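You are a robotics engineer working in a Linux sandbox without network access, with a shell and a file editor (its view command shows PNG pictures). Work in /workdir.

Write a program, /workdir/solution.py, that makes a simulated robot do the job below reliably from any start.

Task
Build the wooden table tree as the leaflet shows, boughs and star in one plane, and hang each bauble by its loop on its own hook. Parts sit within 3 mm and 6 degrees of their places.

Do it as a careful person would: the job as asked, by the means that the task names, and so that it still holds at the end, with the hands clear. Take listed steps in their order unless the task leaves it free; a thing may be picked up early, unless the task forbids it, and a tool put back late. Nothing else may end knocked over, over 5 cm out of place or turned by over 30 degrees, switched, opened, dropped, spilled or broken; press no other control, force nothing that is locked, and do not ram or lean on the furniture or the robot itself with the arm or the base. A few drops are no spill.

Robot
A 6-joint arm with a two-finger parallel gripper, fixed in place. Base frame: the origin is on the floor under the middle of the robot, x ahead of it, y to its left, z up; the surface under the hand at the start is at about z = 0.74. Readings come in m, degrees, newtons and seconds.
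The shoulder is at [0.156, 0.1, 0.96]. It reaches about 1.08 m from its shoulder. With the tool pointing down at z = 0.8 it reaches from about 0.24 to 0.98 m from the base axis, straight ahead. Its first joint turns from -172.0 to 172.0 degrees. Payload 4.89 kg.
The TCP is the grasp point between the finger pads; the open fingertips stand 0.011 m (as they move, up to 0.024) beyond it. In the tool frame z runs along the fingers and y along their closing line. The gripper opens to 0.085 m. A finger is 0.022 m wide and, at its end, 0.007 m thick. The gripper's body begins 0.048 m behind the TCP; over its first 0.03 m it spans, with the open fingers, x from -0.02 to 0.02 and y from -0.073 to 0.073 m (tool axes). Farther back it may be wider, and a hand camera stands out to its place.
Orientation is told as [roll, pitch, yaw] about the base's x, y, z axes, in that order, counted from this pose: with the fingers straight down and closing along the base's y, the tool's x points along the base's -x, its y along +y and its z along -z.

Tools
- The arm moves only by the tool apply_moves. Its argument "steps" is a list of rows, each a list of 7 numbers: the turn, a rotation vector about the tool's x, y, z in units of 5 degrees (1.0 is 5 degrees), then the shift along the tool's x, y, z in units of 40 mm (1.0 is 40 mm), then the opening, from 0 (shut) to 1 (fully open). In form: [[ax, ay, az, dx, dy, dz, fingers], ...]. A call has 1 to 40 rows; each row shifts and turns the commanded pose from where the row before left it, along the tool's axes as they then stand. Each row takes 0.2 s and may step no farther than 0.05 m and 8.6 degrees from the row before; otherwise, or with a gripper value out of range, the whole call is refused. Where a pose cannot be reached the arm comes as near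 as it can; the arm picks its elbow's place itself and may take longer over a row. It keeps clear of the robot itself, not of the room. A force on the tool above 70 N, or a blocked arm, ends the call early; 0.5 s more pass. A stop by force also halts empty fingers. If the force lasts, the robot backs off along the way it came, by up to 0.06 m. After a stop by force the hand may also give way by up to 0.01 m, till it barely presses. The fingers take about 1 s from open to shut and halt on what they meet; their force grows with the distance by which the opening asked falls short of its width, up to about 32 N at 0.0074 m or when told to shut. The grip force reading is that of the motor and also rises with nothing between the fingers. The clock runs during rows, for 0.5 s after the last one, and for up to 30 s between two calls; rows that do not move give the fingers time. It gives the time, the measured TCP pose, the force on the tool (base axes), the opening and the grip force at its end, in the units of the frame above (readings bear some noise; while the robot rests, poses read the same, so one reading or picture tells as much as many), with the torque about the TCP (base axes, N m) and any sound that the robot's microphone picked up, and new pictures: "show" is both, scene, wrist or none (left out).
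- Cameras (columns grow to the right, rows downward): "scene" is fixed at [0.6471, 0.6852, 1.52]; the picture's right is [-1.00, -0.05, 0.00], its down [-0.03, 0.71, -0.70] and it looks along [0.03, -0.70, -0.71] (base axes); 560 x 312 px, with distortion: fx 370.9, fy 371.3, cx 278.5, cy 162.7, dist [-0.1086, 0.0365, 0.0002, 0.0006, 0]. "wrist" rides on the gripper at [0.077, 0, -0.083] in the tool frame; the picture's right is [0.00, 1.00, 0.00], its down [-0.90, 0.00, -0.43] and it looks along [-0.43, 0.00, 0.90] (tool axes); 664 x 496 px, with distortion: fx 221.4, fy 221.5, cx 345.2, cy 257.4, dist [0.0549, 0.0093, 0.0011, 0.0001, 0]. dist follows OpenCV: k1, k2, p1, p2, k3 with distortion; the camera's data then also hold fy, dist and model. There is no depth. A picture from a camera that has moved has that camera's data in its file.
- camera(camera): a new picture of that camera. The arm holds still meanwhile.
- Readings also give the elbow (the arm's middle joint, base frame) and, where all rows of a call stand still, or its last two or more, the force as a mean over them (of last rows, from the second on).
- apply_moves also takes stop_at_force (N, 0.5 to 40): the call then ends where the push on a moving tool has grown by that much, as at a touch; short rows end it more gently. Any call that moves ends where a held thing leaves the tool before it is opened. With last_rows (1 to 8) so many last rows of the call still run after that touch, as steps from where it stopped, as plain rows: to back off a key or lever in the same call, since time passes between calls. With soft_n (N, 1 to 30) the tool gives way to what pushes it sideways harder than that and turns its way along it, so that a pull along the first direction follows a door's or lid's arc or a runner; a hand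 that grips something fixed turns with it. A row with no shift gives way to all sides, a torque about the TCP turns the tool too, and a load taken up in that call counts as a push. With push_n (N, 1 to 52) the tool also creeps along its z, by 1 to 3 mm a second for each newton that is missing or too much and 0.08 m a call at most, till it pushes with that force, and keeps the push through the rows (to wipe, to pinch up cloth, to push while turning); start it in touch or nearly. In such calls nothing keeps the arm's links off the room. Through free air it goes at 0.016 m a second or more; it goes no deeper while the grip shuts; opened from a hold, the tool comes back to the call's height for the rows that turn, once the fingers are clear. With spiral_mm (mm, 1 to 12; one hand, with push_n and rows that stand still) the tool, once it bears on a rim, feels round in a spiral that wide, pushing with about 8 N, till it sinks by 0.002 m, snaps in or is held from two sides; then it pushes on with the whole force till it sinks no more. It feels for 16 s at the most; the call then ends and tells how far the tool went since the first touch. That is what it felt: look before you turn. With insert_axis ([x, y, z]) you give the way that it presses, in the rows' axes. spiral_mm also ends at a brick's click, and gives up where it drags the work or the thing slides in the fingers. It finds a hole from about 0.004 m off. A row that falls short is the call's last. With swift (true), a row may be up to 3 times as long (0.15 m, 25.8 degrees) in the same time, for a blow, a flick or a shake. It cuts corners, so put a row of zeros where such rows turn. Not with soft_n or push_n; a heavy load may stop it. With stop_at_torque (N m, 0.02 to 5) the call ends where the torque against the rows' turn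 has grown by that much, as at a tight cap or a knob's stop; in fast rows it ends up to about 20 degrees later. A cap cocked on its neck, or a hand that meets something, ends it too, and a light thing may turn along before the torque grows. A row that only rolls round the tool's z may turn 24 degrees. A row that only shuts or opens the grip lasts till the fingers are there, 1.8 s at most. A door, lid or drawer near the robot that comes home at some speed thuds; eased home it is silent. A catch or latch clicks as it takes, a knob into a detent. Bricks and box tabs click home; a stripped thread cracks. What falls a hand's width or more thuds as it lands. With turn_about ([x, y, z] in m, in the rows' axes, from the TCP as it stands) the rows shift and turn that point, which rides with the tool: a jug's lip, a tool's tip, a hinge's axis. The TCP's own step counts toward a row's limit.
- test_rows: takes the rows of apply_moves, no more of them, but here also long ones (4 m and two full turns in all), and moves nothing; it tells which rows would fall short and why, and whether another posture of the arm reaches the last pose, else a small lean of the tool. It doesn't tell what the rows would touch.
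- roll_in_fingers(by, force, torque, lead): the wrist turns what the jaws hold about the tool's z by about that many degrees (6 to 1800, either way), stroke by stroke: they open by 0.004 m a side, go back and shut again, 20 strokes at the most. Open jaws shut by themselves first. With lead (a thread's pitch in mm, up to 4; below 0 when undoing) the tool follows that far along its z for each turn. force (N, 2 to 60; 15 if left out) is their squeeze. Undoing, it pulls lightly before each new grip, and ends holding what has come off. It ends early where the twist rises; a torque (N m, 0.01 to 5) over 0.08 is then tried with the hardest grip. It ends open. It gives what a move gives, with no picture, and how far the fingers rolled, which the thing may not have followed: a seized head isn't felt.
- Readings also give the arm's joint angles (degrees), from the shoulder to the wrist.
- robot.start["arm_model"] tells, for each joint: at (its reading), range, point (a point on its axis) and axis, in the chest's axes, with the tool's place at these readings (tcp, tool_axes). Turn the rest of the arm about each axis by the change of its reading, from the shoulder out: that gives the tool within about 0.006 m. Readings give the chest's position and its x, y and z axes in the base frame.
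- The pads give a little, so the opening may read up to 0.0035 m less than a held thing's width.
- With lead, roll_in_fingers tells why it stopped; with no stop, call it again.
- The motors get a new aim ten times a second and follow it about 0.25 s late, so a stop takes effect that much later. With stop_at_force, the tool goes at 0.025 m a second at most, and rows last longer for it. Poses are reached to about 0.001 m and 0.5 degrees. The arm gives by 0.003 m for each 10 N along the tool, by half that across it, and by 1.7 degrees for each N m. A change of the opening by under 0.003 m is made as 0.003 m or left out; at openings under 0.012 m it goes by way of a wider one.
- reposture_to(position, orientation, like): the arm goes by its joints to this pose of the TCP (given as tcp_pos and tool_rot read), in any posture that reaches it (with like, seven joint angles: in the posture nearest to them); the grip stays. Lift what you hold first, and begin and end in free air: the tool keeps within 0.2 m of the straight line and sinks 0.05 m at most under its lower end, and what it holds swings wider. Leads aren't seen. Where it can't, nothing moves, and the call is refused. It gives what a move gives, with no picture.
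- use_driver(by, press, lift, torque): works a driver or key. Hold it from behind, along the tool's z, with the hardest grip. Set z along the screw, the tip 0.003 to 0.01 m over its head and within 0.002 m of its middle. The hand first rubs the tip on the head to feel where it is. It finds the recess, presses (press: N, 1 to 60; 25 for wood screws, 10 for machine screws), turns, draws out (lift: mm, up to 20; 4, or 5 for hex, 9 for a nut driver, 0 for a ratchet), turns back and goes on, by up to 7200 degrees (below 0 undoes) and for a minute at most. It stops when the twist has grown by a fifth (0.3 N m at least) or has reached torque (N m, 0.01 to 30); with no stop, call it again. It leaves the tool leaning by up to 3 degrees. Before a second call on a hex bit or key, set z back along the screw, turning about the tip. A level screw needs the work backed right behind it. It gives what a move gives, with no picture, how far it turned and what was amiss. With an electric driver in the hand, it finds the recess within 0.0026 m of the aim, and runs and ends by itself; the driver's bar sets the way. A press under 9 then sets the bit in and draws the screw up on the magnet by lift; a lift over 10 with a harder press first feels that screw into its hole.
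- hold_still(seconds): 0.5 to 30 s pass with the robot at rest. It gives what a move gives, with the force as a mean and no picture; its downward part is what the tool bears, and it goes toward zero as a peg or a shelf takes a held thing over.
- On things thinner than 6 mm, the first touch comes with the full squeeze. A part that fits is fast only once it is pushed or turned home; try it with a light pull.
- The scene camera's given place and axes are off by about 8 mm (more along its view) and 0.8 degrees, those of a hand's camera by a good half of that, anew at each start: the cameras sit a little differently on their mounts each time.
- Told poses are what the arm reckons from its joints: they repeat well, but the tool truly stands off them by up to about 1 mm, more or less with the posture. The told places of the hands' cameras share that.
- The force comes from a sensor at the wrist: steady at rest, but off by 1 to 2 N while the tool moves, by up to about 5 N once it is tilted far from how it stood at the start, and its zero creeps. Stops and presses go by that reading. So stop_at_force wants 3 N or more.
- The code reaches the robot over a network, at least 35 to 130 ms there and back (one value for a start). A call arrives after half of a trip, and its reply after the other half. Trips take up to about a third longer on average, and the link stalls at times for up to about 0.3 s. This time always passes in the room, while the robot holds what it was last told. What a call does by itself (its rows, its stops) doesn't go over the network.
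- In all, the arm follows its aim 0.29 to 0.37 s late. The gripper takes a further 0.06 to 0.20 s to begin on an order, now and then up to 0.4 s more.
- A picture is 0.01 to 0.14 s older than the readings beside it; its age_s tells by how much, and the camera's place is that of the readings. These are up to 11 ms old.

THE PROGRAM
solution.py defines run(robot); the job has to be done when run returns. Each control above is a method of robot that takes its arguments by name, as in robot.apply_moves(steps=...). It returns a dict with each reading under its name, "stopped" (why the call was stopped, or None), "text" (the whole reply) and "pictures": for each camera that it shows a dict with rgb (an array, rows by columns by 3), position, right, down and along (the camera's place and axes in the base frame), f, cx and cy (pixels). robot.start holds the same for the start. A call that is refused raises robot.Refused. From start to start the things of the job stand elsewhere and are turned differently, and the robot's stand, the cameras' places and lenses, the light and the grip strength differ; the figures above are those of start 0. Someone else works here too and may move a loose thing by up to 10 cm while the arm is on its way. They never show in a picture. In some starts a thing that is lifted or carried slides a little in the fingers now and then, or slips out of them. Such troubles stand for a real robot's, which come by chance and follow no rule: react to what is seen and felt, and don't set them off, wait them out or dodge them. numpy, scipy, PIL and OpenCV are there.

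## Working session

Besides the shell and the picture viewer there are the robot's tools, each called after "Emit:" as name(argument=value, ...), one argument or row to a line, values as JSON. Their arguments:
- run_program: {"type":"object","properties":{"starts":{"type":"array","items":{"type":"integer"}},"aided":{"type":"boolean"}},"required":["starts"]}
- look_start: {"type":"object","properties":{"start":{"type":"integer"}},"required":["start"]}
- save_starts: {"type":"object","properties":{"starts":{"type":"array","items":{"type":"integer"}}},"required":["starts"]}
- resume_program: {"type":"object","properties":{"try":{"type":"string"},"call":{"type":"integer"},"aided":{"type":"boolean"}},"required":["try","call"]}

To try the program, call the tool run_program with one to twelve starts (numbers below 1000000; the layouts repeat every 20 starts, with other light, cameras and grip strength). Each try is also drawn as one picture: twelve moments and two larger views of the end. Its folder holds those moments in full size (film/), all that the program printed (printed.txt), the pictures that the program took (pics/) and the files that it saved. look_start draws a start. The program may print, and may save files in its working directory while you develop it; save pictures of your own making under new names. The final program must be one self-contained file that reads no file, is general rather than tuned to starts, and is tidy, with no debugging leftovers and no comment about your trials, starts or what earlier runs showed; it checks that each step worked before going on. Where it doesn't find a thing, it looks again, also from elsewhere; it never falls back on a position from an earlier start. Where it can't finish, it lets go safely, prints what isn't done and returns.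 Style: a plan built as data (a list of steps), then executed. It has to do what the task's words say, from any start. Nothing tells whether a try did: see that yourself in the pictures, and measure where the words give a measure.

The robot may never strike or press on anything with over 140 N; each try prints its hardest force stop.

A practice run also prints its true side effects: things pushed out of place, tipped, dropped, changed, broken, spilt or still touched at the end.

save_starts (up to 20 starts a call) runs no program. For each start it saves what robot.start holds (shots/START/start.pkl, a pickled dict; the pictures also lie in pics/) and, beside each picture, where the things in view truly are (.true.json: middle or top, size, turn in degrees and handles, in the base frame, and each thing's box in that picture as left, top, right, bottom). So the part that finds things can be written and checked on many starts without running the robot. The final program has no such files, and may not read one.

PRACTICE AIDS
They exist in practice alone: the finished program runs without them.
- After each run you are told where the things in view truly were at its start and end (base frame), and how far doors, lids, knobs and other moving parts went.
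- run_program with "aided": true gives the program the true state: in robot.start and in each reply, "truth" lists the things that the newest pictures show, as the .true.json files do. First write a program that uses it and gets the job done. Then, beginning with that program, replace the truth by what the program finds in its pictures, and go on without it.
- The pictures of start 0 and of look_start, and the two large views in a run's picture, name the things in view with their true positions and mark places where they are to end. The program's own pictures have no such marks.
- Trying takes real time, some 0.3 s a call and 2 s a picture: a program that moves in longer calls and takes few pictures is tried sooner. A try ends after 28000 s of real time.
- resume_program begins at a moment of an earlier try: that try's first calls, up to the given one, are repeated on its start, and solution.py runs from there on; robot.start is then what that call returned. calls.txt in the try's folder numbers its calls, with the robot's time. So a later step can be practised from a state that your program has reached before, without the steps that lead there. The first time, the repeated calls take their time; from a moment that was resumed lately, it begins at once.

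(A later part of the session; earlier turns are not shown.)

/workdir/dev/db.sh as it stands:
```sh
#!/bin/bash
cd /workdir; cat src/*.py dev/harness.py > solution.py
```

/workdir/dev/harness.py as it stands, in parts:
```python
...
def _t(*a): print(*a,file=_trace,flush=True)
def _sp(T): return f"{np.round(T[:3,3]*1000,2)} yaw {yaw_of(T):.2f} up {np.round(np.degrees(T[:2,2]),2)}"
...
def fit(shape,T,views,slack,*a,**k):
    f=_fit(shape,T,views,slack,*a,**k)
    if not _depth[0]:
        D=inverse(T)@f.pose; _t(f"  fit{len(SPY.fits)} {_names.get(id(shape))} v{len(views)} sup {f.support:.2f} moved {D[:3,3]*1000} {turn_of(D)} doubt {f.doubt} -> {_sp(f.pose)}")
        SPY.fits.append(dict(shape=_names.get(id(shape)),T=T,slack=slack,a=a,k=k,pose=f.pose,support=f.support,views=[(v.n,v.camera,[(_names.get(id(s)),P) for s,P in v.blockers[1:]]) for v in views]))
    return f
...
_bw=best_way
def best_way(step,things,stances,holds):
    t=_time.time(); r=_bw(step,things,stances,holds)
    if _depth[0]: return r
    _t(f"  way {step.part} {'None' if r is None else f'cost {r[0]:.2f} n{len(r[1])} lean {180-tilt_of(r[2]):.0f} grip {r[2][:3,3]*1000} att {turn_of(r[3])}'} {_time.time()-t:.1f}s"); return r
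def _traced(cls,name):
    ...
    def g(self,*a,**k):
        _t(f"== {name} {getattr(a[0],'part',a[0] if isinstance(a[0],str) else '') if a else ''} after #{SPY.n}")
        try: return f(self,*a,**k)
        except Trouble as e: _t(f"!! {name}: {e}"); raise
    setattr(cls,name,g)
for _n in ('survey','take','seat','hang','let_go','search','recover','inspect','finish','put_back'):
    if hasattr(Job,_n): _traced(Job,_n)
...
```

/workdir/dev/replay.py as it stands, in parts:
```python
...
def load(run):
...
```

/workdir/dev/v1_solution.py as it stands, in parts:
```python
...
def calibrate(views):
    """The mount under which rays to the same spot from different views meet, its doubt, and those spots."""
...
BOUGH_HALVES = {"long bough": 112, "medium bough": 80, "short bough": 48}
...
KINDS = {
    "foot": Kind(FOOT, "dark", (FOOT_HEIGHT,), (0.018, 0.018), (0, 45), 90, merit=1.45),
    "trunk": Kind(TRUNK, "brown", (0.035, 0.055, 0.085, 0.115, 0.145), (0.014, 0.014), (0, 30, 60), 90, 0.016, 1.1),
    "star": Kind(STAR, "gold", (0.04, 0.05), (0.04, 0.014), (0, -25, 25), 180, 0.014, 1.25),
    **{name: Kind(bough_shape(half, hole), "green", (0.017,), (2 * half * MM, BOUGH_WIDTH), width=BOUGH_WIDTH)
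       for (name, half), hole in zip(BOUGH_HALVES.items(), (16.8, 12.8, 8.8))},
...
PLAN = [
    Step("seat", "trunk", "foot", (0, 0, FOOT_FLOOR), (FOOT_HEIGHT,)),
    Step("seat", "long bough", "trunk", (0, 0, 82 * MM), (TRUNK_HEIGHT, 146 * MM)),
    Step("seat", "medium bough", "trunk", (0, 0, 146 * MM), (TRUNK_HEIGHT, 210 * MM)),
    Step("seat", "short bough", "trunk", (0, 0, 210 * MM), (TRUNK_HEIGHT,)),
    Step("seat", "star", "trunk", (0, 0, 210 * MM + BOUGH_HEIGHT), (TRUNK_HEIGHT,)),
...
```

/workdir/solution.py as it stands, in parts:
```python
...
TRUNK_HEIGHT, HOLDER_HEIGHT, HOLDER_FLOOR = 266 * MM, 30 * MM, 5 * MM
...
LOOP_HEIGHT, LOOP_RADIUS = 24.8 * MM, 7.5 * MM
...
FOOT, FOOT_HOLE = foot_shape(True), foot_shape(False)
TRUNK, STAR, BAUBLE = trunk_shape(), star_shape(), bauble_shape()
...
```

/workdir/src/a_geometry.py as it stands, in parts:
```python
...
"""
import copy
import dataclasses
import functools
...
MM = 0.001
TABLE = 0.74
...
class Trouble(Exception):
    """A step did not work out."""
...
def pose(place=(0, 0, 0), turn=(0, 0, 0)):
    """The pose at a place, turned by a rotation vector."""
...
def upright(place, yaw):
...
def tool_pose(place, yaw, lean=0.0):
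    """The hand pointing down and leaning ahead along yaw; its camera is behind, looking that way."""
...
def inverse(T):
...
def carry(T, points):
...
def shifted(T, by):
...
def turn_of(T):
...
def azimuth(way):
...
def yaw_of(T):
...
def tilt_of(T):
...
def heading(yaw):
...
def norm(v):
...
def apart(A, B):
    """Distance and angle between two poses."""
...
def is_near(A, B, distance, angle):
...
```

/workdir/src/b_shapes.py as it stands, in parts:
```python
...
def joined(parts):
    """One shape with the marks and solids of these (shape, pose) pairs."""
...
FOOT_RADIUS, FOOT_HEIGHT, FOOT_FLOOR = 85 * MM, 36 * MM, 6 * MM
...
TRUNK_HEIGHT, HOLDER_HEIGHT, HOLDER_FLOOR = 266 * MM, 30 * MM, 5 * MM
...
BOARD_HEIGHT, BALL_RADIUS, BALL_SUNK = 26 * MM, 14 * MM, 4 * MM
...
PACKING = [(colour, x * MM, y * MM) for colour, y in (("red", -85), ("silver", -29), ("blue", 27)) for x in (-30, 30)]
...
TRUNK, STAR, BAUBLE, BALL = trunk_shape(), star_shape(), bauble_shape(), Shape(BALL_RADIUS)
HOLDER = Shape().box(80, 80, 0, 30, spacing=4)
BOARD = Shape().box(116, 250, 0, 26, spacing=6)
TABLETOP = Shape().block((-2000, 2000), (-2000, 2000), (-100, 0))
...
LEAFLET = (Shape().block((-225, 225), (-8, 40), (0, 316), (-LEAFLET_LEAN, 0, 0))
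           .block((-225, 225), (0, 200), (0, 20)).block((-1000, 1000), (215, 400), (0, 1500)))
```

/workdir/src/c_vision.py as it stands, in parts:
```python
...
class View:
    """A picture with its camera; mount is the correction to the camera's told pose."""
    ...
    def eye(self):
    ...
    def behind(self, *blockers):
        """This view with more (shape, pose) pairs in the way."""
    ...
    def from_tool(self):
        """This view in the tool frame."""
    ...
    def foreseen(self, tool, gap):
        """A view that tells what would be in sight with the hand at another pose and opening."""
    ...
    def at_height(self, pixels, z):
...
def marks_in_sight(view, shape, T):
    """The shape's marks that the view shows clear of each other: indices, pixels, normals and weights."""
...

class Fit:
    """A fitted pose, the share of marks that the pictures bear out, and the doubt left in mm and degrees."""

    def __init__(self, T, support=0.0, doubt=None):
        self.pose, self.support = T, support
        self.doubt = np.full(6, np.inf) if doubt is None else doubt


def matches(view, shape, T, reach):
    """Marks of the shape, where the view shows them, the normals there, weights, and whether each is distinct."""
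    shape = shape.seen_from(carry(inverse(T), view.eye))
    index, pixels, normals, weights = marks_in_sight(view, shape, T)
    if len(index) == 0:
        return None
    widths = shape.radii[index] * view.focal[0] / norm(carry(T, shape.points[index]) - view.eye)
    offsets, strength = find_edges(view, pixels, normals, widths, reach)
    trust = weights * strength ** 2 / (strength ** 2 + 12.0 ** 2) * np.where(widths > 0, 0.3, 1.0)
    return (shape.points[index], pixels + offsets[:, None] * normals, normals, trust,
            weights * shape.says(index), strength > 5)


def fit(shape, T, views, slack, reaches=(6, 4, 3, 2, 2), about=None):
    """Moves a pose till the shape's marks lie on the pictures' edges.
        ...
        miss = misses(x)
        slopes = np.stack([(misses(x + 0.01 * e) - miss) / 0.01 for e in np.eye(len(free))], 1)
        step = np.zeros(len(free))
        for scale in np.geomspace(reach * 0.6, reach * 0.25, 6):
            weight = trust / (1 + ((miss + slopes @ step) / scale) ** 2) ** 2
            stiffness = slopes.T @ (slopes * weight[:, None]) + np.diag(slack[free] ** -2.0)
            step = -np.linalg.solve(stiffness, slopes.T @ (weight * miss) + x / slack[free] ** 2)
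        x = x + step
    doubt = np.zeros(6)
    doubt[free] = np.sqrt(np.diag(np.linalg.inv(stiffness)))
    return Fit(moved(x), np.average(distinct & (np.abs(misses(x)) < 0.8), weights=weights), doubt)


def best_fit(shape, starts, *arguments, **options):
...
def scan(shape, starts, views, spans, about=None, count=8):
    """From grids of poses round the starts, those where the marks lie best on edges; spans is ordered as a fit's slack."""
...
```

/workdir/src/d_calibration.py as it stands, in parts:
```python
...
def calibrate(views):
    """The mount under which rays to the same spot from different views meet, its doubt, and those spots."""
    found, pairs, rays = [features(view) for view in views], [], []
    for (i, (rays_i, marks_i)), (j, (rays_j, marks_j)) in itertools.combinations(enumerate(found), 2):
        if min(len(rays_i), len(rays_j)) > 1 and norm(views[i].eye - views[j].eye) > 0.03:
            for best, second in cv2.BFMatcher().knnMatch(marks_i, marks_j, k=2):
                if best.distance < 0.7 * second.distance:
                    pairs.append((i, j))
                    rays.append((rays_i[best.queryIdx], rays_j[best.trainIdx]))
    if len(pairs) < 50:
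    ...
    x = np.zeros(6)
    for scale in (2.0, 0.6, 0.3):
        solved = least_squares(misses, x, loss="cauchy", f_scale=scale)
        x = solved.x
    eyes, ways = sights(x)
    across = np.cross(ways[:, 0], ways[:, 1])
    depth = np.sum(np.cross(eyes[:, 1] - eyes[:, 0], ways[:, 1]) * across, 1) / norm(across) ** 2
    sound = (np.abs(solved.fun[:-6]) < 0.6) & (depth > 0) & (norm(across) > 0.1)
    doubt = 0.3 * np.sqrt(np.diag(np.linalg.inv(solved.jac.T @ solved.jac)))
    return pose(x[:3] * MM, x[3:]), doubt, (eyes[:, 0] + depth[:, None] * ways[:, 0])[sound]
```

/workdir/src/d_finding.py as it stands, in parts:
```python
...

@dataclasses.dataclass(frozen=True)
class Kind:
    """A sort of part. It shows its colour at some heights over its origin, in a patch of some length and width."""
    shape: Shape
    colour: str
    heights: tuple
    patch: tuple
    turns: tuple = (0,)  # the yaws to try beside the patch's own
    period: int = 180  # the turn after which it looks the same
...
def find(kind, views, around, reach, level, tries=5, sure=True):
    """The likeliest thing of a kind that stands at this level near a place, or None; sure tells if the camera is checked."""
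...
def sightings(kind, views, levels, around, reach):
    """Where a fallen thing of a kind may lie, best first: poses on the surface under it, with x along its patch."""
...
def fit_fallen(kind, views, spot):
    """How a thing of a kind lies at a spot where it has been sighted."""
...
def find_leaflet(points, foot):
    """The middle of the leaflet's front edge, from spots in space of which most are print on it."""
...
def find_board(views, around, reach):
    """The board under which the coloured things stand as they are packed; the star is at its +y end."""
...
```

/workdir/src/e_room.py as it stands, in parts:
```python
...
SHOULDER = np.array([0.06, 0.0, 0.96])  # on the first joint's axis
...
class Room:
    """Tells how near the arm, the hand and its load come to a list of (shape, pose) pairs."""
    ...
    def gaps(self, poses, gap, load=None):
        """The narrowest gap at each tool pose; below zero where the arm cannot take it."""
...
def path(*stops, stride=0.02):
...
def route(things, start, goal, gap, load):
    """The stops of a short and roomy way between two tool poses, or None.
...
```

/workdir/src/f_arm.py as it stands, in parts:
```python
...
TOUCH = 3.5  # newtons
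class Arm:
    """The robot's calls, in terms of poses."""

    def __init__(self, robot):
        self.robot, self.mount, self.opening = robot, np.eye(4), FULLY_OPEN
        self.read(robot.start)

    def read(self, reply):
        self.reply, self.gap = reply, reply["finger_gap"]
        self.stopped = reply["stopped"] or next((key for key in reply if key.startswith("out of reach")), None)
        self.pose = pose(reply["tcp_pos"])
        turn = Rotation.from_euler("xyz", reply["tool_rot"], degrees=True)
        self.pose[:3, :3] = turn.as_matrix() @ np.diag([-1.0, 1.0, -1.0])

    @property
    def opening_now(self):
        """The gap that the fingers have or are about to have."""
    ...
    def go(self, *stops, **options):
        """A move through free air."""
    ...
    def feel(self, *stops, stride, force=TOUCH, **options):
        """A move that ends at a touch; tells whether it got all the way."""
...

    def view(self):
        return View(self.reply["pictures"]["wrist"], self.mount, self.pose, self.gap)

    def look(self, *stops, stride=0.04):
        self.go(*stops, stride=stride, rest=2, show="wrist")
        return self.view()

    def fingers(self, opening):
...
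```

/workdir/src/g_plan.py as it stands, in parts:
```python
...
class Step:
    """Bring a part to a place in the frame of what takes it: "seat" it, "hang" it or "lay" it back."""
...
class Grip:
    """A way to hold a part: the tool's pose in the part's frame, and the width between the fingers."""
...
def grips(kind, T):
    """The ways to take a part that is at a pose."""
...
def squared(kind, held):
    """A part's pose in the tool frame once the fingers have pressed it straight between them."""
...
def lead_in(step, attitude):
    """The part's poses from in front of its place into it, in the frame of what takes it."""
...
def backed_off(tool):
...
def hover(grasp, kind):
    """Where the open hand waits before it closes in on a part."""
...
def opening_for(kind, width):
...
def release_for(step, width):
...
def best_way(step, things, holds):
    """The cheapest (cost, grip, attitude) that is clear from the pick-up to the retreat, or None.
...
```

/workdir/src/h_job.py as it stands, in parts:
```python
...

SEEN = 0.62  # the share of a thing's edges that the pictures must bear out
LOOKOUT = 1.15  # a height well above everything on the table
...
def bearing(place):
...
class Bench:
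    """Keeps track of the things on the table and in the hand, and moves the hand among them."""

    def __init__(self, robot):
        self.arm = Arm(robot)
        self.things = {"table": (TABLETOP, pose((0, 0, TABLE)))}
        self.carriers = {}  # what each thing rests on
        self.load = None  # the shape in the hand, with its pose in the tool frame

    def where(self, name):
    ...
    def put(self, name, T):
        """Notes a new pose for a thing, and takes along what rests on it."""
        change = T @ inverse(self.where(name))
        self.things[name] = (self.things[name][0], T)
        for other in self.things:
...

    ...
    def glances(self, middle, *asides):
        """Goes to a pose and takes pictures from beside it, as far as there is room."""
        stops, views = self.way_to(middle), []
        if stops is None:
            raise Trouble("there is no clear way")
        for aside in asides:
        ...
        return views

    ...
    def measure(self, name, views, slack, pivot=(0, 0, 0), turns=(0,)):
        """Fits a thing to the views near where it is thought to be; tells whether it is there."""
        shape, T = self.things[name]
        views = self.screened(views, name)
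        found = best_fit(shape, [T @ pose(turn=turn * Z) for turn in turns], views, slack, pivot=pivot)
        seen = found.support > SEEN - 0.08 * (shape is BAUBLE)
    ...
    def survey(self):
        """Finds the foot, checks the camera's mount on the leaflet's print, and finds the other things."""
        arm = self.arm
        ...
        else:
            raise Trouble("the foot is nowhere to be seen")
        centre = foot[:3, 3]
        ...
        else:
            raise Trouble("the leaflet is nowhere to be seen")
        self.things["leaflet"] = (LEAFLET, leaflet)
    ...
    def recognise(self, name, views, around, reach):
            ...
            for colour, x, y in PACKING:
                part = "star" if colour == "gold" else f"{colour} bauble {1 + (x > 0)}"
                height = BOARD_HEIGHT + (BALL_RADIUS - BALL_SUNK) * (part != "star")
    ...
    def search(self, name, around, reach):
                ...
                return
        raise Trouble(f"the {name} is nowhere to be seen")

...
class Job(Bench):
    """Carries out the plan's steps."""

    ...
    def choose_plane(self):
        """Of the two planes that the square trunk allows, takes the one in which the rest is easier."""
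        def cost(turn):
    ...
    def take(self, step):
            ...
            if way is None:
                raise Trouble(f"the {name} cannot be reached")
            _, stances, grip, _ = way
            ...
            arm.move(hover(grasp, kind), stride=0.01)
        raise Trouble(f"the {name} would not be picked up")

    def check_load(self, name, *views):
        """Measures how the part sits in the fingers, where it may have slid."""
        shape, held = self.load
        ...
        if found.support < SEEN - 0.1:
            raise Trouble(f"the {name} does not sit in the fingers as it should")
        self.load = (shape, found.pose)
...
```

```bash
cd /workdir; cat > src/h_bench.py <<'EOF'


# ---------------------------------------------------------------- what is where

SEEN = 0.62  # the share of a thing's edges that the pictures must bear out
LOOKOUT = 1.15  # a height well above everything on the table
FOOT_VIEWS = ((-0.03, -0.14, 1.10, -50, 10), (-0.08, 0, 1.12, 25, 25), (0.03, 0.18, 1.12, -30, 15))
LEAFLET_VIEWS = ((-0.03, 0.13, 1.08, 0, 0), (-0.03, -0.13, 1.08, 0, 0), (-0.03, -0.12, 1.07, 65, 20), (-0.07, 0, 1.07, 0, 30),
                 (-0.03, 0.12, 1.07, -65, 20), (0, 0, 1.09, 100, -10), (0, 0, 1.09, -90, -10))  # ahead, left, z, yaw, lean
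SIDES = (-50, 0, 50, -90, 90, 25, -25)  # from where to look at a place, in the order of choice


def is_seen(shape, found):
    return found.support > SEEN - 0.08 * (shape is BAUBLE)


class Bench:
    """Keeps track of the things on the table and in the hand, and moves the hand among them."""

    def __init__(self, robot):
        self.arm = Arm(robot)
        self.things = {"table": (TABLETOP, pose((0, 0, TABLE)))}
        self.carriers = {}  # what each thing rests on, unless that is the table
        self.load = None  # the shape in the hand, with its pose in the tool frame

    def where(self, name):
        return self.things[name][1]

    def note(self, name, T, carrier=None):
        self.things[name], self.carriers[name] = (KINDS[name].shape, T), carrier

    def put(self, name, T):
        """Notes a new pose for a thing, and takes along what rests on it."""
        change = T @ inverse(self.where(name))
        self.things[name] = (self.things[name][0], T)
        for other in self.things:
            if self.carriers.get(other) == name:
                self.put(other, change @ self.where(other))

    def base_of(self, name):
        return self.base_of(self.carriers[name]) if self.carriers.get(name) else name

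    def others(self, *names):
        return [thing for name, thing in self.things.items() if name not in names]

    def is_clear(self, *stops, margin=2 * MM):
        return Room(self.others()).gaps(path(*stops), self.arm.opening_now, self.load).min() > margin

    def way_to(self, goal, margin=0.0):
        if self.is_clear(goal, margin=margin):
            return route(self.others(), self.arm.pose, goal, self.arm.opening_now, self.load)

    def clear_way_to(self, goal):
        stops = self.way_to(goal)
        if stops is None:
            raise Trouble("there is no clear way")
        return stops

    def glances(self, middle, *asides):
        """Goes to a pose and takes pictures from beside it, as far as there is room."""
        stops, views = self.clear_way_to(middle), []
        for aside in asides:
            spots = [middle @ pose(aside * share * Y) for share in (1, 0.7, -1, 0.4)]
            views.append(self.arm.look(*stops, next((spot for spot in spots if self.is_clear(middle, spot)), middle)))
            stops = []
        return views

    def peeks(self, middle, name, point):
        """Pictures from both sides of a pose, from where most of a thing shows round a point on it."""
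        shape, T = self.things[name]

        def outlook(tool):
            view, = self.screened([self.arm.view.foreseen(tool, self.arm.opening_now)], name)
            index, _, _, weights = marks_in_sight(view, shape, T)
            return weights @ np.exp(-norm(shape.points[index] - point) / 0.04)

        views = []
        for side in (1, -1):
            spots = [shifted(middle @ pose((0, side * aside, -back)), up * Z)
                     for aside in (0.045, 0.02) for back in (0, 0.03) for up in (0, 0.03, 0.06)]
            stops = next(filter(None, (self.way_to(spot, 0.006) for spot in sorted(spots, key=outlook, reverse=True))), None)
            if stops:
                views.append(self.arm.look(*stops))
        return views or self.glances(middle, 0.0)

    def views_from(self, frame, table):
        views = []
        for ahead, left, z, yaw, lean in table:
            stops = self.way_to(frame @ tool_pose((ahead, left, z - frame[2, 3]), yaw, lean), 0.015)
            if stops:
                views.append(self.arm.look(*stops))
        return views

    def views_round(self, place, distance=0.28, sides=SIDES):
        """Pictures of a place from the first three of these sides that the arm can get to."""
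        views = []
        for side in sides:
            goals = (tool_pose(place, bearing(place) + side, lean) @ pose((-0.05, 0, -distance - extra))
                     for extra in (0, 0.06, 0.12) for lean in (25, 10, 40))
            stops = len(views) < 3 and next(filter(None, (self.way_to(goal, 0.02) for goal in goals)), None)
            if stops:
                views.append(self.arm.look(*stops))
        return views

    def screened(self, views, *names):
        """The views with all but the named things in the way."""
        return [view.behind(*self.others(*names), *([(self.load[0], view.tool @ self.load[1])] if self.load else []))
                for view in views]

    def measure(self, name, views, slack, turns=(0,), height=0.0):
        """Fits a thing to the views near where it is thought to be; tells whether it is there.

        The slack is about a point at some height in the thing.
        """
        shape, T = self.things[name]
        about = upright(carry(T, height * Z), yaw_of(T))
        found = best_fit(shape, [T @ pose(turn=turn * Z) for turn in turns], self.screened(views, name), slack, about=about)
        if is_seen(shape, found):
            self.put(name, found.pose)
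        return is_seen(shape, found)

    def follow(self, name):
        """Looks for a thing that has been shifted with all it stands on; tells whether it was found."""
        base = self.base_of(name)
        T, group = self.where(base), [other for other in self.things if self.base_of(other) == base]
        whole = joined([(shape, inverse(T) @ P) for shape, P in map(self.things.get, group) if shape is not BAUBLE])
        views = self.screened(self.views_round(carry(T, whole.points[:, 2].max() / 2 * Z)), *group)
        shifts, about = np.arange(-114, 115, 3), upright(T[:3, 3], yaw_of(T))
        starts = [about @ pose(turn=turn * Z) @ inverse(about) @ T for turn in range(-20, 21, 5)]
        found = best_fit(whole, [T] + scan(whole, starts, views, (shifts, shifts, 0, 0, 0, 0), about, 16), views, (4, 4, 0.5, 0, 0, 4))
        if is_seen(whole, found) and not is_near(T, found.pose, 2 * MM, 1.5):
            self.put(base, found.pose)
        return is_seen(whole, found)

    def find_fallen(self, name, around):
        """Looks for a part that lies loose near a place, and notes it; tells whether it was found."""
        kind, levels = KINDS[name], TABLE + np.array([0, BOARD_HEIGHT, FOOT_HEIGHT])
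        length = kind.fallen_patch[0]
        for spot in sightings(kind, self.screened(self.views_round(np.r_[around[:2], TABLE])), levels, around, 0.35)[:3]:
            views = self.screened(self.views_round(spot[:3, 3], 0.08 + length / 2))
            for closer in sightings(kind, views, levels, spot[:3, 3], 0.05 + length / 2)[:1]:
                found = fit_fallen(kind, views, closer)
                if found.support > SEEN:
                    self.note(name, found.pose)
                    return True
        return False

    def survey(self):
        """Finds the foot, checks the camera's mount on the leaflet's print, and finds the other things."""
        arm = self.arm
        scene, views = View(arm.reply["pictures"]["scene"]), [arm.view]
        arm.opening = 0.05
        arm.move(shifted(arm.pose, (LOOKOUT - arm.pose[2, 3]) * Z))
        for swing in (0, 25, 50, 75, 10, -25, -50, -75):
            yaw = bearing(scene.at_height([scene.middle], TABLE)[0]) + swing
            views += self.views_from(upright(SHOULDER, yaw), [(0.47, 0, LOOKOUT, 0, 10)])
            foot = find(KINDS["foot"], views[-1:], SHOULDER + 0.55 * heading(yaw), 0.45, TABLE, sure=False)
            if foot is not None:
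                break
        else:
            raise Trouble("the foot is nowhere to be seen")
        centre = np.r_[foot[:2, 3], TABLE]
        overview = [views[-1]] + self.views_from(upright(centre, bearing(centre)), FOOT_VIEWS)
        views += overview[1:]
        for sides in ((), (-60, 0, 60), (-100, 100, 30)):
            views += self.views_round(centre, 0.36, sides)
            leaflet = find_leaflet(calibrate(views)[1], centre)
            if leaflet is not None:
                break
        else:
            raise Trouble("the leaflet is nowhere to be seen")
        self.things["leaflet"] = (LEAFLET, leaflet)
        views += self.views_from(leaflet @ pose(turn=90 * Z), LEAFLET_VIEWS)
        arm.mount, points = calibrate(views)
        for view in views:
            view.camera = view.told @ arm.mount
        if (leaflet := find_leaflet(points, centre)) is not None:
            self.things["leaflet"] = (LEAFLET, leaflet)
        for name in ("foot", "trunk", *BOUGH_HALVES, "board"):
            looks = itertools.chain([overview], (self.views_round(centre, 0.32, sides) for sides in (SIDES, SIDES[3:])))
            if not any(self.recognise(name, views, centre) for views in looks):
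                raise Trouble(f"the {name} is nowhere to be seen")

    def recognise(self, name, views, around, reach=0.55):
        """Looks through the views for a thing as it is laid out, and notes it with all that comes with it."""
        if name == "board":
            T = find_board(views, around, reach)
        else:
            T = find(KINDS[name], views, around, reach, TABLE + HOLDER_FLOOR * (name == "trunk"), 8)
        if T is None:
            return False
        if name == "board":
            self.things[name] = (BOARD, T)
            for colour, x, y in PACKING:
                part = "star" if colour == "gold" else f"{colour} bauble {1 + (x > 0)}"
                self.note(part, T @ pose((x, y, BOARD_HEIGHT + (BALL_RADIUS - BALL_SUNK) * (part != "star"))), name)
        elif name == "trunk":
            self.things["holder"] = (HOLDER, shifted(T, -HOLDER_FLOOR * Z))
            self.note(name, T, "holder")
        else:
            self.note(name, T)
        return True
EOF
git mv 2>/dev/null; rm src/h_job.py; cat > src/i_job.py <<'EOF'


# ---------------------------------------------------------------- the job

LOOSE = (5, 5, 2, 6, 6, 10)  # the slack of a part that has fallen or is new in its place
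SLIDES = (np.arange(-4, 4.1, 4 / 3), 0, np.arange(-20, 4.1), 0, np.arange(-18, 18.1, 1.2), 0)
PECKS = [0.9 * MM * math.sqrt(i) * heading(137.5 * i) for i in range(12)]
WIGGLE = ((1, 0, 3), (0, 1, -3), (-1, 0, 3), (0, -1, -3), (0, 0, 0))  # mm along x and y, degrees about z
PUSH = 5.0  # newtons
ROUNDS = 8  # how often a step may be taken up


class Job(Bench):
    """Carries out the plan's steps."""

    def __init__(self, robot):
        super().__init__(robot)
        self.width = 0.0  # of the load, between the fingers
        self.last_seen = {}  # the places of the parts that are lost
        self.ways_back = {}  # for each part, the step that lays it back where it stood

    def prepare(self):
        self.survey()
        for step in PLAN:
            onto = self.carriers[step.part] or "table"
            T = inverse(self.where(onto)) @ self.where(step.part)
            self.ways_back[step.part] = Step("lay", step.part, onto, tuple(T[:3, 3]), T[2, 3] + 0.03, yaw=yaw_of(T))

    def choose_plane(self):
        """Of the two planes that the square trunk allows, takes the one in which the rest is easier."""
        def cost(turn):
            things, total = dict(self.things), 0.0
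            things["trunk"] = (TRUNK, self.where("trunk") @ pose(turn=turn * Z))
            for step in PLAN[1:]:
                way = best_way(step, things, grips(KINDS[step.part], things[step.part][1]))
                total += 100 if way is None else way[0] ** 2
                things[step.part] = (KINDS[step.part].shape, things[step.onto][1] @ pose(step.place))
            return total
        self.put("trunk", self.where("trunk") @ pose(turn=min((0, 90), key=cost) * Z))

    # ------------------------------------------------------------ how things stand

    def pose_of(self, part):
        return self.where(part) if part in self.things else self.arm.pose @ self.load[1]

    def way(self, step):
        if self.load:
            return best_way(step, self.things, [Grip(0.0, inverse(self.load[1]), self.width)])
        return best_way(step, self.things, grips(KINDS[step.part], self.where(step.part)))

    def home(self, step):
        """The part's pose in its place; of those that look alike, the one that it is nearest to."""
        homes = [self.where(step.onto) @ upright(step.place, step.yaw + yaw) for yaw in range(0, 360, KINDS[step.part].period)]
        return min(homes, key=lambda T: apart(T, self.pose_of(step.part))[1])

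    def is_threaded(self, step):
        x, y, z = carry(inverse(self.where(step.onto)), self.pose_of(step.part)[:3, 3])
        return step.action == "seat" and math.hypot(x, y) < 6 * MM and z < step.top and tilt_of(self.pose_of(step.part)) < FALLEN

    def is_done(self, step):
        tolerance = (8 * MM, 180) if step.action == "hang" else (3 * MM, 6)
        return {step.part, step.onto} <= set(self.things) and is_near(self.where(step.part), self.home(step), *tolerance)

    def is_holding(self):
        self.arm.move(rest=3)
        return self.arm.gap > self.width - 6 * MM

    def lose(self, part):
        self.last_seen[part] = self.pose_of(part)[:3, 3]
        self.things.pop(part, None)

    def seek(self, step):
        """Looks for a lost part: at its place or where it came from if it was lost there, else all over the table."""
        shape, lost_at = KINDS[step.part].shape, self.last_seen[step.part]
        for move in (step, self.ways_back[step.part]):
            home = self.where(move.onto) @ upright(move.place, move.yaw)
            if move.onto != "table" and norm(home[:2, 3] - lost_at[:2]) < 0.05:
                middle = KINDS[step.part].middle
                views = self.screened(self.views_round(carry(home, middle * Z), 0.1 + middle))
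                heights = np.arange(0, max(move.mouth - move.place[2], 0) / MM + 5, 2)
                starts = [home @ pose(turn=yaw * Z) for yaw in range(-75, 91, 15)]
                found = best_fit(shape, scan(shape, starts, views, (0, 0, heights, 0, 0, (-5, 0, 5))), views, (3, 3, 2, 4, 4, 5))
                if found.support > SEEN:
                    return self.note(step.part, found.pose, move.onto)
        places = [lost_at] + [self.where(move.onto) @ (*move.place, 1) for move in (PLAN[0], *self.ways_back.values())]
        for i, place in enumerate(places):
            if all(norm(place[:2] - other[:2]) > 0.12 for other in places[:i]) and self.find_fallen(step.part, place):
                return None
        raise Lost(f"the {step.part} is nowhere to be seen")

    def check_load(self, name, *views):
        """Measures how the part sits in the fingers, where it may have slid."""
        shape, held = self.load
        views = [view.behind(*self.others()).from_tool() for view in views]
        slack = {BAUBLE: (1, 1.5, 2, 6, 1.5, 8), TRUNK: (2, 2, 0.7, 2, 0.7, 2)}.get(shape, (0.5, 2, 0.4, 2, 0.5, 2))
        found = fit(shape, held, views, slack)
        if found.support < 0.9:
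            if shape is BAUBLE:
                ball = best_fit(BALL, [held] + scan(BALL, [held], views, (0, 0, np.arange(-18, 8.1), 0, 0, 0), np.eye(4), 4),
                                views, (0.7, 1, 2, 0, 0, 0), (3, 2, 2), pose(held[:3, 3])).pose
                slid = best_fit(shape, [ball @ pose(turn=roll * X) for roll in (0, -7, 7, -14, 14)], views, slack, (4, 3, 2, 2))
            else:
                pads = pose(PADS, tool_turn(held))
                slid = best_fit(shape, scan(shape, [held], views, SLIDES, pads, 16), views, (1.5, 2, 3, 2, 3, 2), (4, 3, 2, 2), pads)
            found = slid if slid.support > found.support + 0.08 else found
        if found.support < SEEN - 0.1:
            raise Trouble(f"the {name} does not sit in the fingers as it should")
        self.load = (shape, found.pose)

    # ------------------------------------------------------------ picking up and letting go

    def take(self, step):
        name, kind, arm = step.part, KINDS[step.part], self.arm
        for _ in range(5):
            way, before = self.way(step), self.where(name)
            if way is None:
                raise Trouble(f"the {name} cannot be reached")
            grip, standing = way[1], tilt_of(before) < 8
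            slack = kind.slack if standing and abs(before[2, 3] - self.stand_height(name)) < 2 * MM else LOOSE
            arm.opening = opening_for(kind, grip.width)
            views = self.glances(hover(before @ grip.tool, kind), 0.045, 0.0)
            if not self.measure(name, views, slack, (0, 20, -20, 40, -40) if kind.shape is TRUNK else (0,)):
                if not self.follow(name) or is_near(before, self.where(name), 2 * MM, 1.5) and not self.carriers[name]:
                    self.lose(name)
                    raise Trouble(f"the {name} is not where it was")
            elif is_near(before, self.where(name), 0.01, 12) and self.close_on(step, grip, before, views, slack):
                return
        raise Trouble(f"the {name} would not be picked up")
EOF
```

```text
(no output)
```

```bash
cd /workdir; python3 - <<'EOF'
s=open('src/i_job.py').read()
a=s.index('    def seek(self, step):')
s=s[:a]+'''    def seek(self, step):
        """Looks for a lost part, first in its place or holder if it was lost there; tells whether it was found."""
        kind, lost_at, back = KINDS[step.part], self.last_seen[step.part], self.ways_back[step.part]
        for move in [step] + [back] * (kind.shape in (TRUNK, STAR)):
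            home = self.where(move.onto) @ upright(move.place, move.yaw)
            if norm(home[:2, 3] - lost_at[:2]) < 0.05:
                views = self.screened(self.views_round(carry(home, kind.middle * Z), 0.1 + kind.middle))
                spans = (0, 0, np.arange(0, max(move.mouth - move.place[2], 0) / MM + 5, 2), 0, 0, (-5, 0, 5))
                starts = scan(kind.shape, [home @ pose(turn=yaw * Z) for yaw in range(-75, 91, 15)], views, spans)
                found = best_fit(kind.shape, starts, views, (3, 3, 2, 4, 4, 5))
                if found.support > SEEN:
                    self.note(step.part, found.pose, move.onto)
                    return True
        searched = []
        for place in [lost_at] + [carry(self.where(move.onto), move.place) for move in (PLAN[0], *self.ways_back.values())]:
            if all(norm(place[:2] - other[:2]) > 0.15 for other in searched):
                searched.append(place)
                if self.find_fallen(step.part, place):
                    return True
        return False

    def check_load(self, name, *views):
        """Measures how the part sits in the fingers, where it may have slid."""
        shape, held = self.load
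        views = [view.behind(*self.others()).from_tool() for view in views]
        slack = {BAUBLE: (1, 1.5, 2, 6, 1.5, 8), TRUNK: (2, 2, 0.7, 2, 0.7, 2)}.get(shape, (0.5, 2, 0.4, 2, 0.5, 2))
        found = fit(shape, held, views, slack)
        if found.support < 0.9:
            if shape is BAUBLE:
                about = pose(held[:3, 3])
                starts = [held] + scan(BALL, [held], views, (0, 0, np.arange(-18, 8.1), 0, 0, 0), about, 4)
                ball = best_fit(BALL, starts, views, (0.7, 1, 2, 0, 0, 0), (3, 2, 2), about).pose
                slid = best_fit(shape, [ball @ pose(turn=roll * X) for roll in (0, -7, 7, -14, 14)], views, slack, (4, 3, 2, 2))
            else:
                about = pose(PADS, azimuth(self.arm.pose[2, [2, 0]]) * Y)  # at the pads, with z up
                slid = best_fit(shape, scan(shape, [held], views, SLIDES, about, 16), views, (1.5, 2, 3, 2, 3, 2), (4, 3, 2, 2), about)
            found = slid if slid.support > found.support + 0.08 else found
        if found.support < SEEN - 0.1:
            raise Trouble(f"the {name} does not sit in the fingers as it should")
        self.load = (shape, found.pose)

    # ------------------------------------------------------------ picking up and letting go

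    def take(self, step):
        name, kind, arm = step.part, KINDS[step.part], self.arm
        slack = LOOSE if name in self.last_seen else kind.slack
        turns = (0, 20, -20, 40, -40) if kind.shape is TRUNK else (0,)
        for _ in range(5):
            way, before = self.way(step), self.where(name)
            if way is None:
                raise Trouble(f"the {name} cannot be reached")
            grasp, width = before @ way[1].tool, way[1].width
            arm.opening = opening_for(kind, width)
            views = self.glances(hover(grasp, kind), 0.045, 0.0)
            if not self.measure(name, views, slack, turns):
                if name in self.last_seen or not self.follow(name) or self.where(name) is before:
                    self.lose(name)
                    raise Trouble(f"the {name} is not where it was")
            elif is_near(before, self.where(name), 0.01, 12):
                change, pads = self.where(name) @ inverse(before), carry(grasp, PADS)
                if self.close_on(name, upright(carry(change, pads), turn_of(change)[2]) @ pose(-pads) @ grasp, width, views, slack):
                    if not self.is_threaded(step):
                        arm.go(shifted(arm.pose, 0.05 * Z), stride=0.01)
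                    return
        raise Trouble(f"the {name} would not be picked up")

    def close_on(self, name, grasp, width, views, slack):
        """Goes in on a part and grips it if it is still there; tells whether the fingers hold it."""
        kind, arm = KINDS[name], self.arm
        if (arm.feel(hover(grasp, kind), grasp, stride=0.005, rest=2, show="wrist")
                and fit(kind.shape, self.where(name), self.screened([arm.view], name), slack, (2, 2)).support > SEEN - 0.1):
            self.measure(name, views + [arm.view], slack)
            held = squared(kind, inverse(arm.pose) @ self.where(name))
            arm.fingers(0.0)
            if abs(arm.gap - width + 1.5 * MM) < 3 * MM:
                self.load, self.width = (kind.shape, held), width
                del self.things[name]
                return True
            arm.fingers(opening_for(kind, width))
        arm.move(hover(grasp, kind), stride=0.01)
        return False

    def let_go(self, step):
        """Opens the fingers, backs off and looks where the part has stayed."""
        arm = self.arm
        self.note(step.part, self.pose_of(step.part), step.onto)
        self.load = None
        arm.fingers(release_for(step, self.width))
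        view = arm.look(backed_off(arm.pose), stride=0.012)
        if step.action == "hang":
            self.put(step.part, self.home(step))
        slack = (3, 3, 2, 8, 8, 15) if step.action == "hang" else (1, 1, 1, 1, 1, 2)
        if step.action == "lay" or not self.measure(step.part, [view], slack):
            self.lose(step.part)

    # ------------------------------------------------------------ bringing a part to its place

    def line_up(self, step):
        """Brings the load near the way into its place and measures both; gives the load's poses along that way."""
        looked_from = None
        for _ in range(5):
            way = self.way(step)
            if way is None:
                raise Trouble(f"the {step.part} cannot be brought to its place")
            stages = [self.where(step.onto) @ stage for stage in lead_in(step, way[2])]
            front = stages[0] @ inverse(self.load[1])
            if looked_from is not None and is_near(front, looked_from, 0.025, 30):
                return stages
            views = self.peeks(front, step.onto, step.place) if step.action == "hang" else self.glances(front, 0.045, -0.045)
            self.check_load(step.part, *views)
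            looked_from = front
            if step.action != "lay" and not self.measure_onto(step.onto, views):
                if not self.follow(step.onto):
                    raise Trouble(f"the {step.onto} is not where it was")
                looked_from = front if step.action == "hang" else None
        raise Trouble(f"the {step.onto} would not stay in its place")

    def measure_onto(self, name, views):
        if name == "trunk":
            return self.measure(name, views, (3, 3, 0.3, 1, 1, 1), height=0.03)
        if name != "foot":
            return self.measure(name, views, (3, 3, 0.7, 1.5, 2, 2))
        if not self.measure(name, views, (4, 4, 0, 0, 0, 3), (0, 15, -15)):
            return False
        self.put(name, fit(FOOT_HOLE, self.where(name), self.screened(views, name), (1, 1, 0, 0, 0, 3), (3, 2, 2)).pose)
        return True

    def off(self, T):
        """Where the load is, seen from a pose."""
        return (inverse(T) @ self.arm.pose @ self.load[1])[:3, 3]

    def aim(self, T):
        """Brings the load to a pose; the arm moves in small jumps, so it may take a second go."""
        for _ in range(2):
            self.arm.go(T @ inverse(self.load[1]), stride=0.01, rest=1)
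            if np.abs(self.off(T)[:2]).max() < 0.5 * MM:
                break

    def slide(self, T, height, stride, force=TOUCH):
        """Moves the load along a pose's z till it touches or has this height there; gives the height reached."""
        self.arm.feel(shifted(self.arm.pose, (height - self.off(T)[2]) * T[:3, 2]), stride=stride, force=force)
        return self.off(T)[2]

    def wiggle(self, home):
        """Presses lightly and works the load about, which frees it where it has jammed."""
        now, grip = home @ pose(self.off(home)), inverse(self.load[1])
        self.arm.go(*[now @ pose((x * MM, y * MM, -2 * MM), turn * Z) @ grip for x, y, turn in WIGGLE])

    def enter(self, step, home):
        """Feels for the mouth of the close fit and works the load into it; failing that, takes it off again."""
        mouth = step.mouth - step.place[2]
        for i, peck in enumerate(PECKS):
            if self.off(home)[2] < mouth - 5 * MM:
                break
            if i % 4 == 0:
                self.slide(home, mouth + 8 * MM, 0.005)
                self.check_load(step.part, self.arm.look(self.arm.pose))
                if self.off(home)[2] > mouth + 14 * MM:
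                    break
            self.aim(home @ pose(peck + (mouth + 3 * MM) * Z))
            if self.slide(home, mouth - 8 * MM, 0.0012, PUSH) > mouth - 5 * MM:
                self.wiggle(home)
                self.slide(home, mouth - 8 * MM, 0.0012, PUSH)
        if self.off(home)[2] > mouth - 5 * MM:
            self.aim(home @ pose((self.off(home)[2] + 3 * MM) * Z))
            self.slide(home, step.top + 0.03 - step.place[2], 0.005)
            raise Trouble(f"the {step.part} does not go in")

    def seat(self, step):
        if not self.is_threaded(step):
            self.arm.go(self.line_up(step)[0] @ inverse(self.load[1]), stride=0.02)
        home = self.home(step)
        self.enter(step, home)
        for force in PUSH * np.array([1, 1, 1.5, 2, 3]):
            if self.off(home)[2] < 6 * MM or self.slide(home, 4 * MM, 0.004, force) < 6 * MM:
                self.slide(home, -4 * MM, 0.0012, force + PUSH / 2)
            self.check_load(step.part, self.arm.look(self.arm.pose))
            if self.off(home)[2] < 1.8 * MM:
                break
            self.wiggle(home)

    def hang(self, step):
        arm, stages = self.arm, self.line_up(step)
        tool = [stage @ inverse(self.load[1]) for stage in stages]

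        def check_loop(stage):
            self.check_load(step.part, arm.view)
            if norm(carry(self.pose_of(step.part), LOOP_HEIGHT * Z) - carry(stage, LOOP_HEIGHT * Z)) > 4 * MM:
                raise Trouble(f"the {step.part}'s loop is off the line of its hook")

        arm.look(*(self.way_to(tool[0]) or tool[:1]), stride=0.02)
        check_loop(stages[0])
        tool = [stage @ inverse(self.load[1]) for stage in stages]
        try:
            if not arm.feel(*tool[:3], stride=0.004, rest=2, show="wrist"):
                raise Trouble(f"the {step.part} has met something on the way to its hook")
            check_loop(stages[2])
        except Trouble:
            if self.is_holding():
                arm.move(*[T for T in tool[1::-1] if apart(T, tool[2])[0] > apart(arm.pose, tool[2])[0]], stride=0.004)
            raise
        arm.feel(stages[3] @ inverse(self.load[1]), stride=0.002)

    def lay(self, step):
        above, down = (stage @ inverse(self.load[1]) for stage in self.line_up(step))
        self.arm.go(above, stride=0.02)
        self.arm.feel(down, stride=0.003)

    # ------------------------------------------------------------ seeing a step through

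    def perform(self, step):
        if not self.load:
            self.take(step)
        getattr(self, step.action)(step)
        self.let_go(step)

    def carry_out(self, step):
        """Works at a step till it is done; tells whether it is.

        A part that lies or is held so that it cannot go to its place is first laid back where it came from.
        """
        for _ in range(ROUNDS):
            try:
                if not (self.load or step.part in self.things or self.seek(step)):
                    print(f"The {step.part} is nowhere to be seen.")
                    return False
                if self.is_done(step):
                    return True
                self.perform(step if self.is_threaded(step) or self.way(step) else self.ways_back[step.part])
            except Trouble as trouble:
                print(f"Setback: {trouble}.")
                if self.load and not self.is_holding():
                    self.lose(step.part)
                    self.load = None
                    self.arm.fingers(opening_for(KINDS[step.part], self.width))
        if self.load:
            self.set_down(step)
        return self.is_done(step)

    def set_down(self, step):
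        """Lets go of a part that will not go to its place: back where it came from, else on what is under it."""
        with contextlib.suppress(Trouble):
            if not self.is_threaded(step):
                self.perform(self.ways_back[step.part])
        if self.load:
            self.arm.move(shifted(self.arm.pose, (TABLE - self.arm.pose[2, 3]) * Z), stride=0.004, stop_at_force=TOUCH)
            with contextlib.suppress(Trouble):
                self.let_go(step)

    def fallen_since(self, steps):
        """Looks the tree over, and gives up for lost the baubles of these steps that do not show on their hooks."""
        views = self.views_round(carry(self.where("trunk"), TRUNK_HEIGHT / 2 * Z), 0.2)
        gone = [step for step in steps if not self.measure(step.part, views, (3, 3, 2, 5, 5, 15))]
        if gone:
            self.follow("foot")
        for step in gone:
            self.lose(step.part)
        return gone

    def work_through(self, plan, done):
        """Carries out the plan and adds its steps to a set as they are done; all builds on the seated parts."""
        for step in plan:
            if self.carry_out(step):
                done.add(step)
            elif step.action == "seat":
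                return
            if step.part == "trunk":
                self.choose_plane()
        gone = self.fallen_since([step for step in plan if step.action == "hang" and step in done])
        done.difference_update(gone)
        done.update(filter(self.carry_out, gone))


def run(robot):
    job, done = Job(robot), set()
    try:
        job.prepare()
        job.work_through(PLAN, done)
    except (Trouble, robot.Refused) as trouble:
        print(f"Stopped: {trouble}")
    left = [step.part for step in PLAN if step not in done]
    print("Not done: " + ", ".join(left) if left else "The tree is built and its baubles hang.")
'''
open('src/i_job.py','w').write(s)
def sub(p,*pairs):
    s=open(p).read()
    for a,b in pairs:
        assert s.count(a)==1,(p,a,s.count(a))
        s=s.replace(a,b)
    open(p,'w').write(s)
sub('src/a_geometry.py',('import copy\n','import contextlib\nimport copy\n'))
sub('src/f_arm.py',
('''np.diag([-1.0, 1.0, -1.0])
''','''np.diag([-1.0, 1.0, -1.0])
        if "wrist" in reply.get("pictures", {}):
            self.view = View(reply["pictures"]["wrist"], self.mount, self.pose, self.gap)
'''),
('''    def view(self):
        return View(self.reply["pictures"]["wrist"], self.mount, self.pose, self.gap)

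''',''),
('return self.view()','return self.view'),
('''"""The robot's calls, in terms of poses."""''','''"""The robot's calls, in terms of poses; view is the hand camera's latest picture."""'''))
sub('src/d_calibration.py',
('meet, its doubt, and those spots','meet, and those spots'),
('''    doubt = 0.3 * np.sqrt(np.diag(np.linalg.inv(solved.jac.T @ solved.jac)))
''',''),('x[3:]), doubt, (eyes','x[3:]), (eyes'))
sub('src/h_bench.py',
('self.things[name], self.carriers[name] = (KINDS[name].shape, T), carrier','self.things[name], self.carriers[name] = (KINDS[name].shape, T), carrier'),
('def note(self, name, T, carrier=None)','def note(self, name, T, carrier="table")'),
('self.carriers = {}  # what each thing rests on, unless that is the table','self.carriers = collections.defaultdict(lambda: "table")  # what each thing rests on'),
('if self.carriers.get(other) == name:','if self.carriers[other] == name:'),
('return self.base_of(self.carriers[name]) if self.carriers.get(name) else name','return name if self.carriers[name] == "table" else self.base_of(self.carriers[name])'))
sub('src/a_geometry.py',('import contextlib\n','import collections\nimport contextlib\n'))
sub('src/i_job.py',('onto = self.carriers[step.part] or "table"','onto = self.carriers[step.part]'),
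('''        for force in PUSH * np.array([1, 1, 1.5, 2, 3]):''','''        for force in (PUSH, PUSH, 1.5 * PUSH, 2 * PUSH, 3 * PUSH):'''))
s=open('src/c_vision.py').read()
a=s.index('class Fit:'); b=s.index('def matches')
s=s[:a]+'''@dataclasses.dataclass
class Fit:
    """A fitted pose, and the share of marks that the pictures bear out."""
    pose: np.ndarray
    support: float = 0.0


'''+s[b:]
open('src/c_vision.py','w').write(s)
sub('src/c_vision.py',('''    doubt = np.zeros(6)
    doubt[free] = np.sqrt(np.diag(np.linalg.inv(stiffness)))
''',''),('weights=weights), doubt)','weights=weights))'))
sub('dev/harness.py',
(' doubt {f.doubt}',''),
("def best_way(step,things,stances,holds):\n    t=_time.time(); r=_bw(step,things,stances,holds)","def best_way(step,things,holds):\n    t=_time.time(); r=_bw(step,things,holds)"),
("{step.part} {'None' if r is None else f'cost {r[0]:.2f} n{len(r[1])} lean {180-tilt_of(r[2]):.0f} grip {r[2][:3,3]*1000} att {turn_of(r[3])}'}","{step.action} {step.part} {'None' if r is None else f'cost {r[0]:.2f} lean {180-tilt_of(r[1].tool):.0f} grip {r[1].tool[:3,3]*1000} att {turn_of(r[2])}'}"),
("'search','recover','inspect','finish','put_back'","'lay','seek','follow','find_fallen','fallen_since','set_down'"),
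("getattr(a[0],'part',a[0] if isinstance(a[0],str) else '')","getattr(a[0],'part',a[0] if isinstance(a[0],str) else '')"))
EOF
cat >> dev/harness.py <<'EOF'
_sg=sightings
def sightings(*a,**k):
    t=_time.time(); r=_sg(*a,**k); _t('  sightings',[_sp(T) for T in r[:4]],f'{_time.time()-t:.1f}s'); return r
EOF
bash dev/db.sh; python3 -c "import solution"; python3 -m pyflakes solution.py 2>/dev/null | head; wc -l src/*.py | tail -1
```

```text
 1713 total
```

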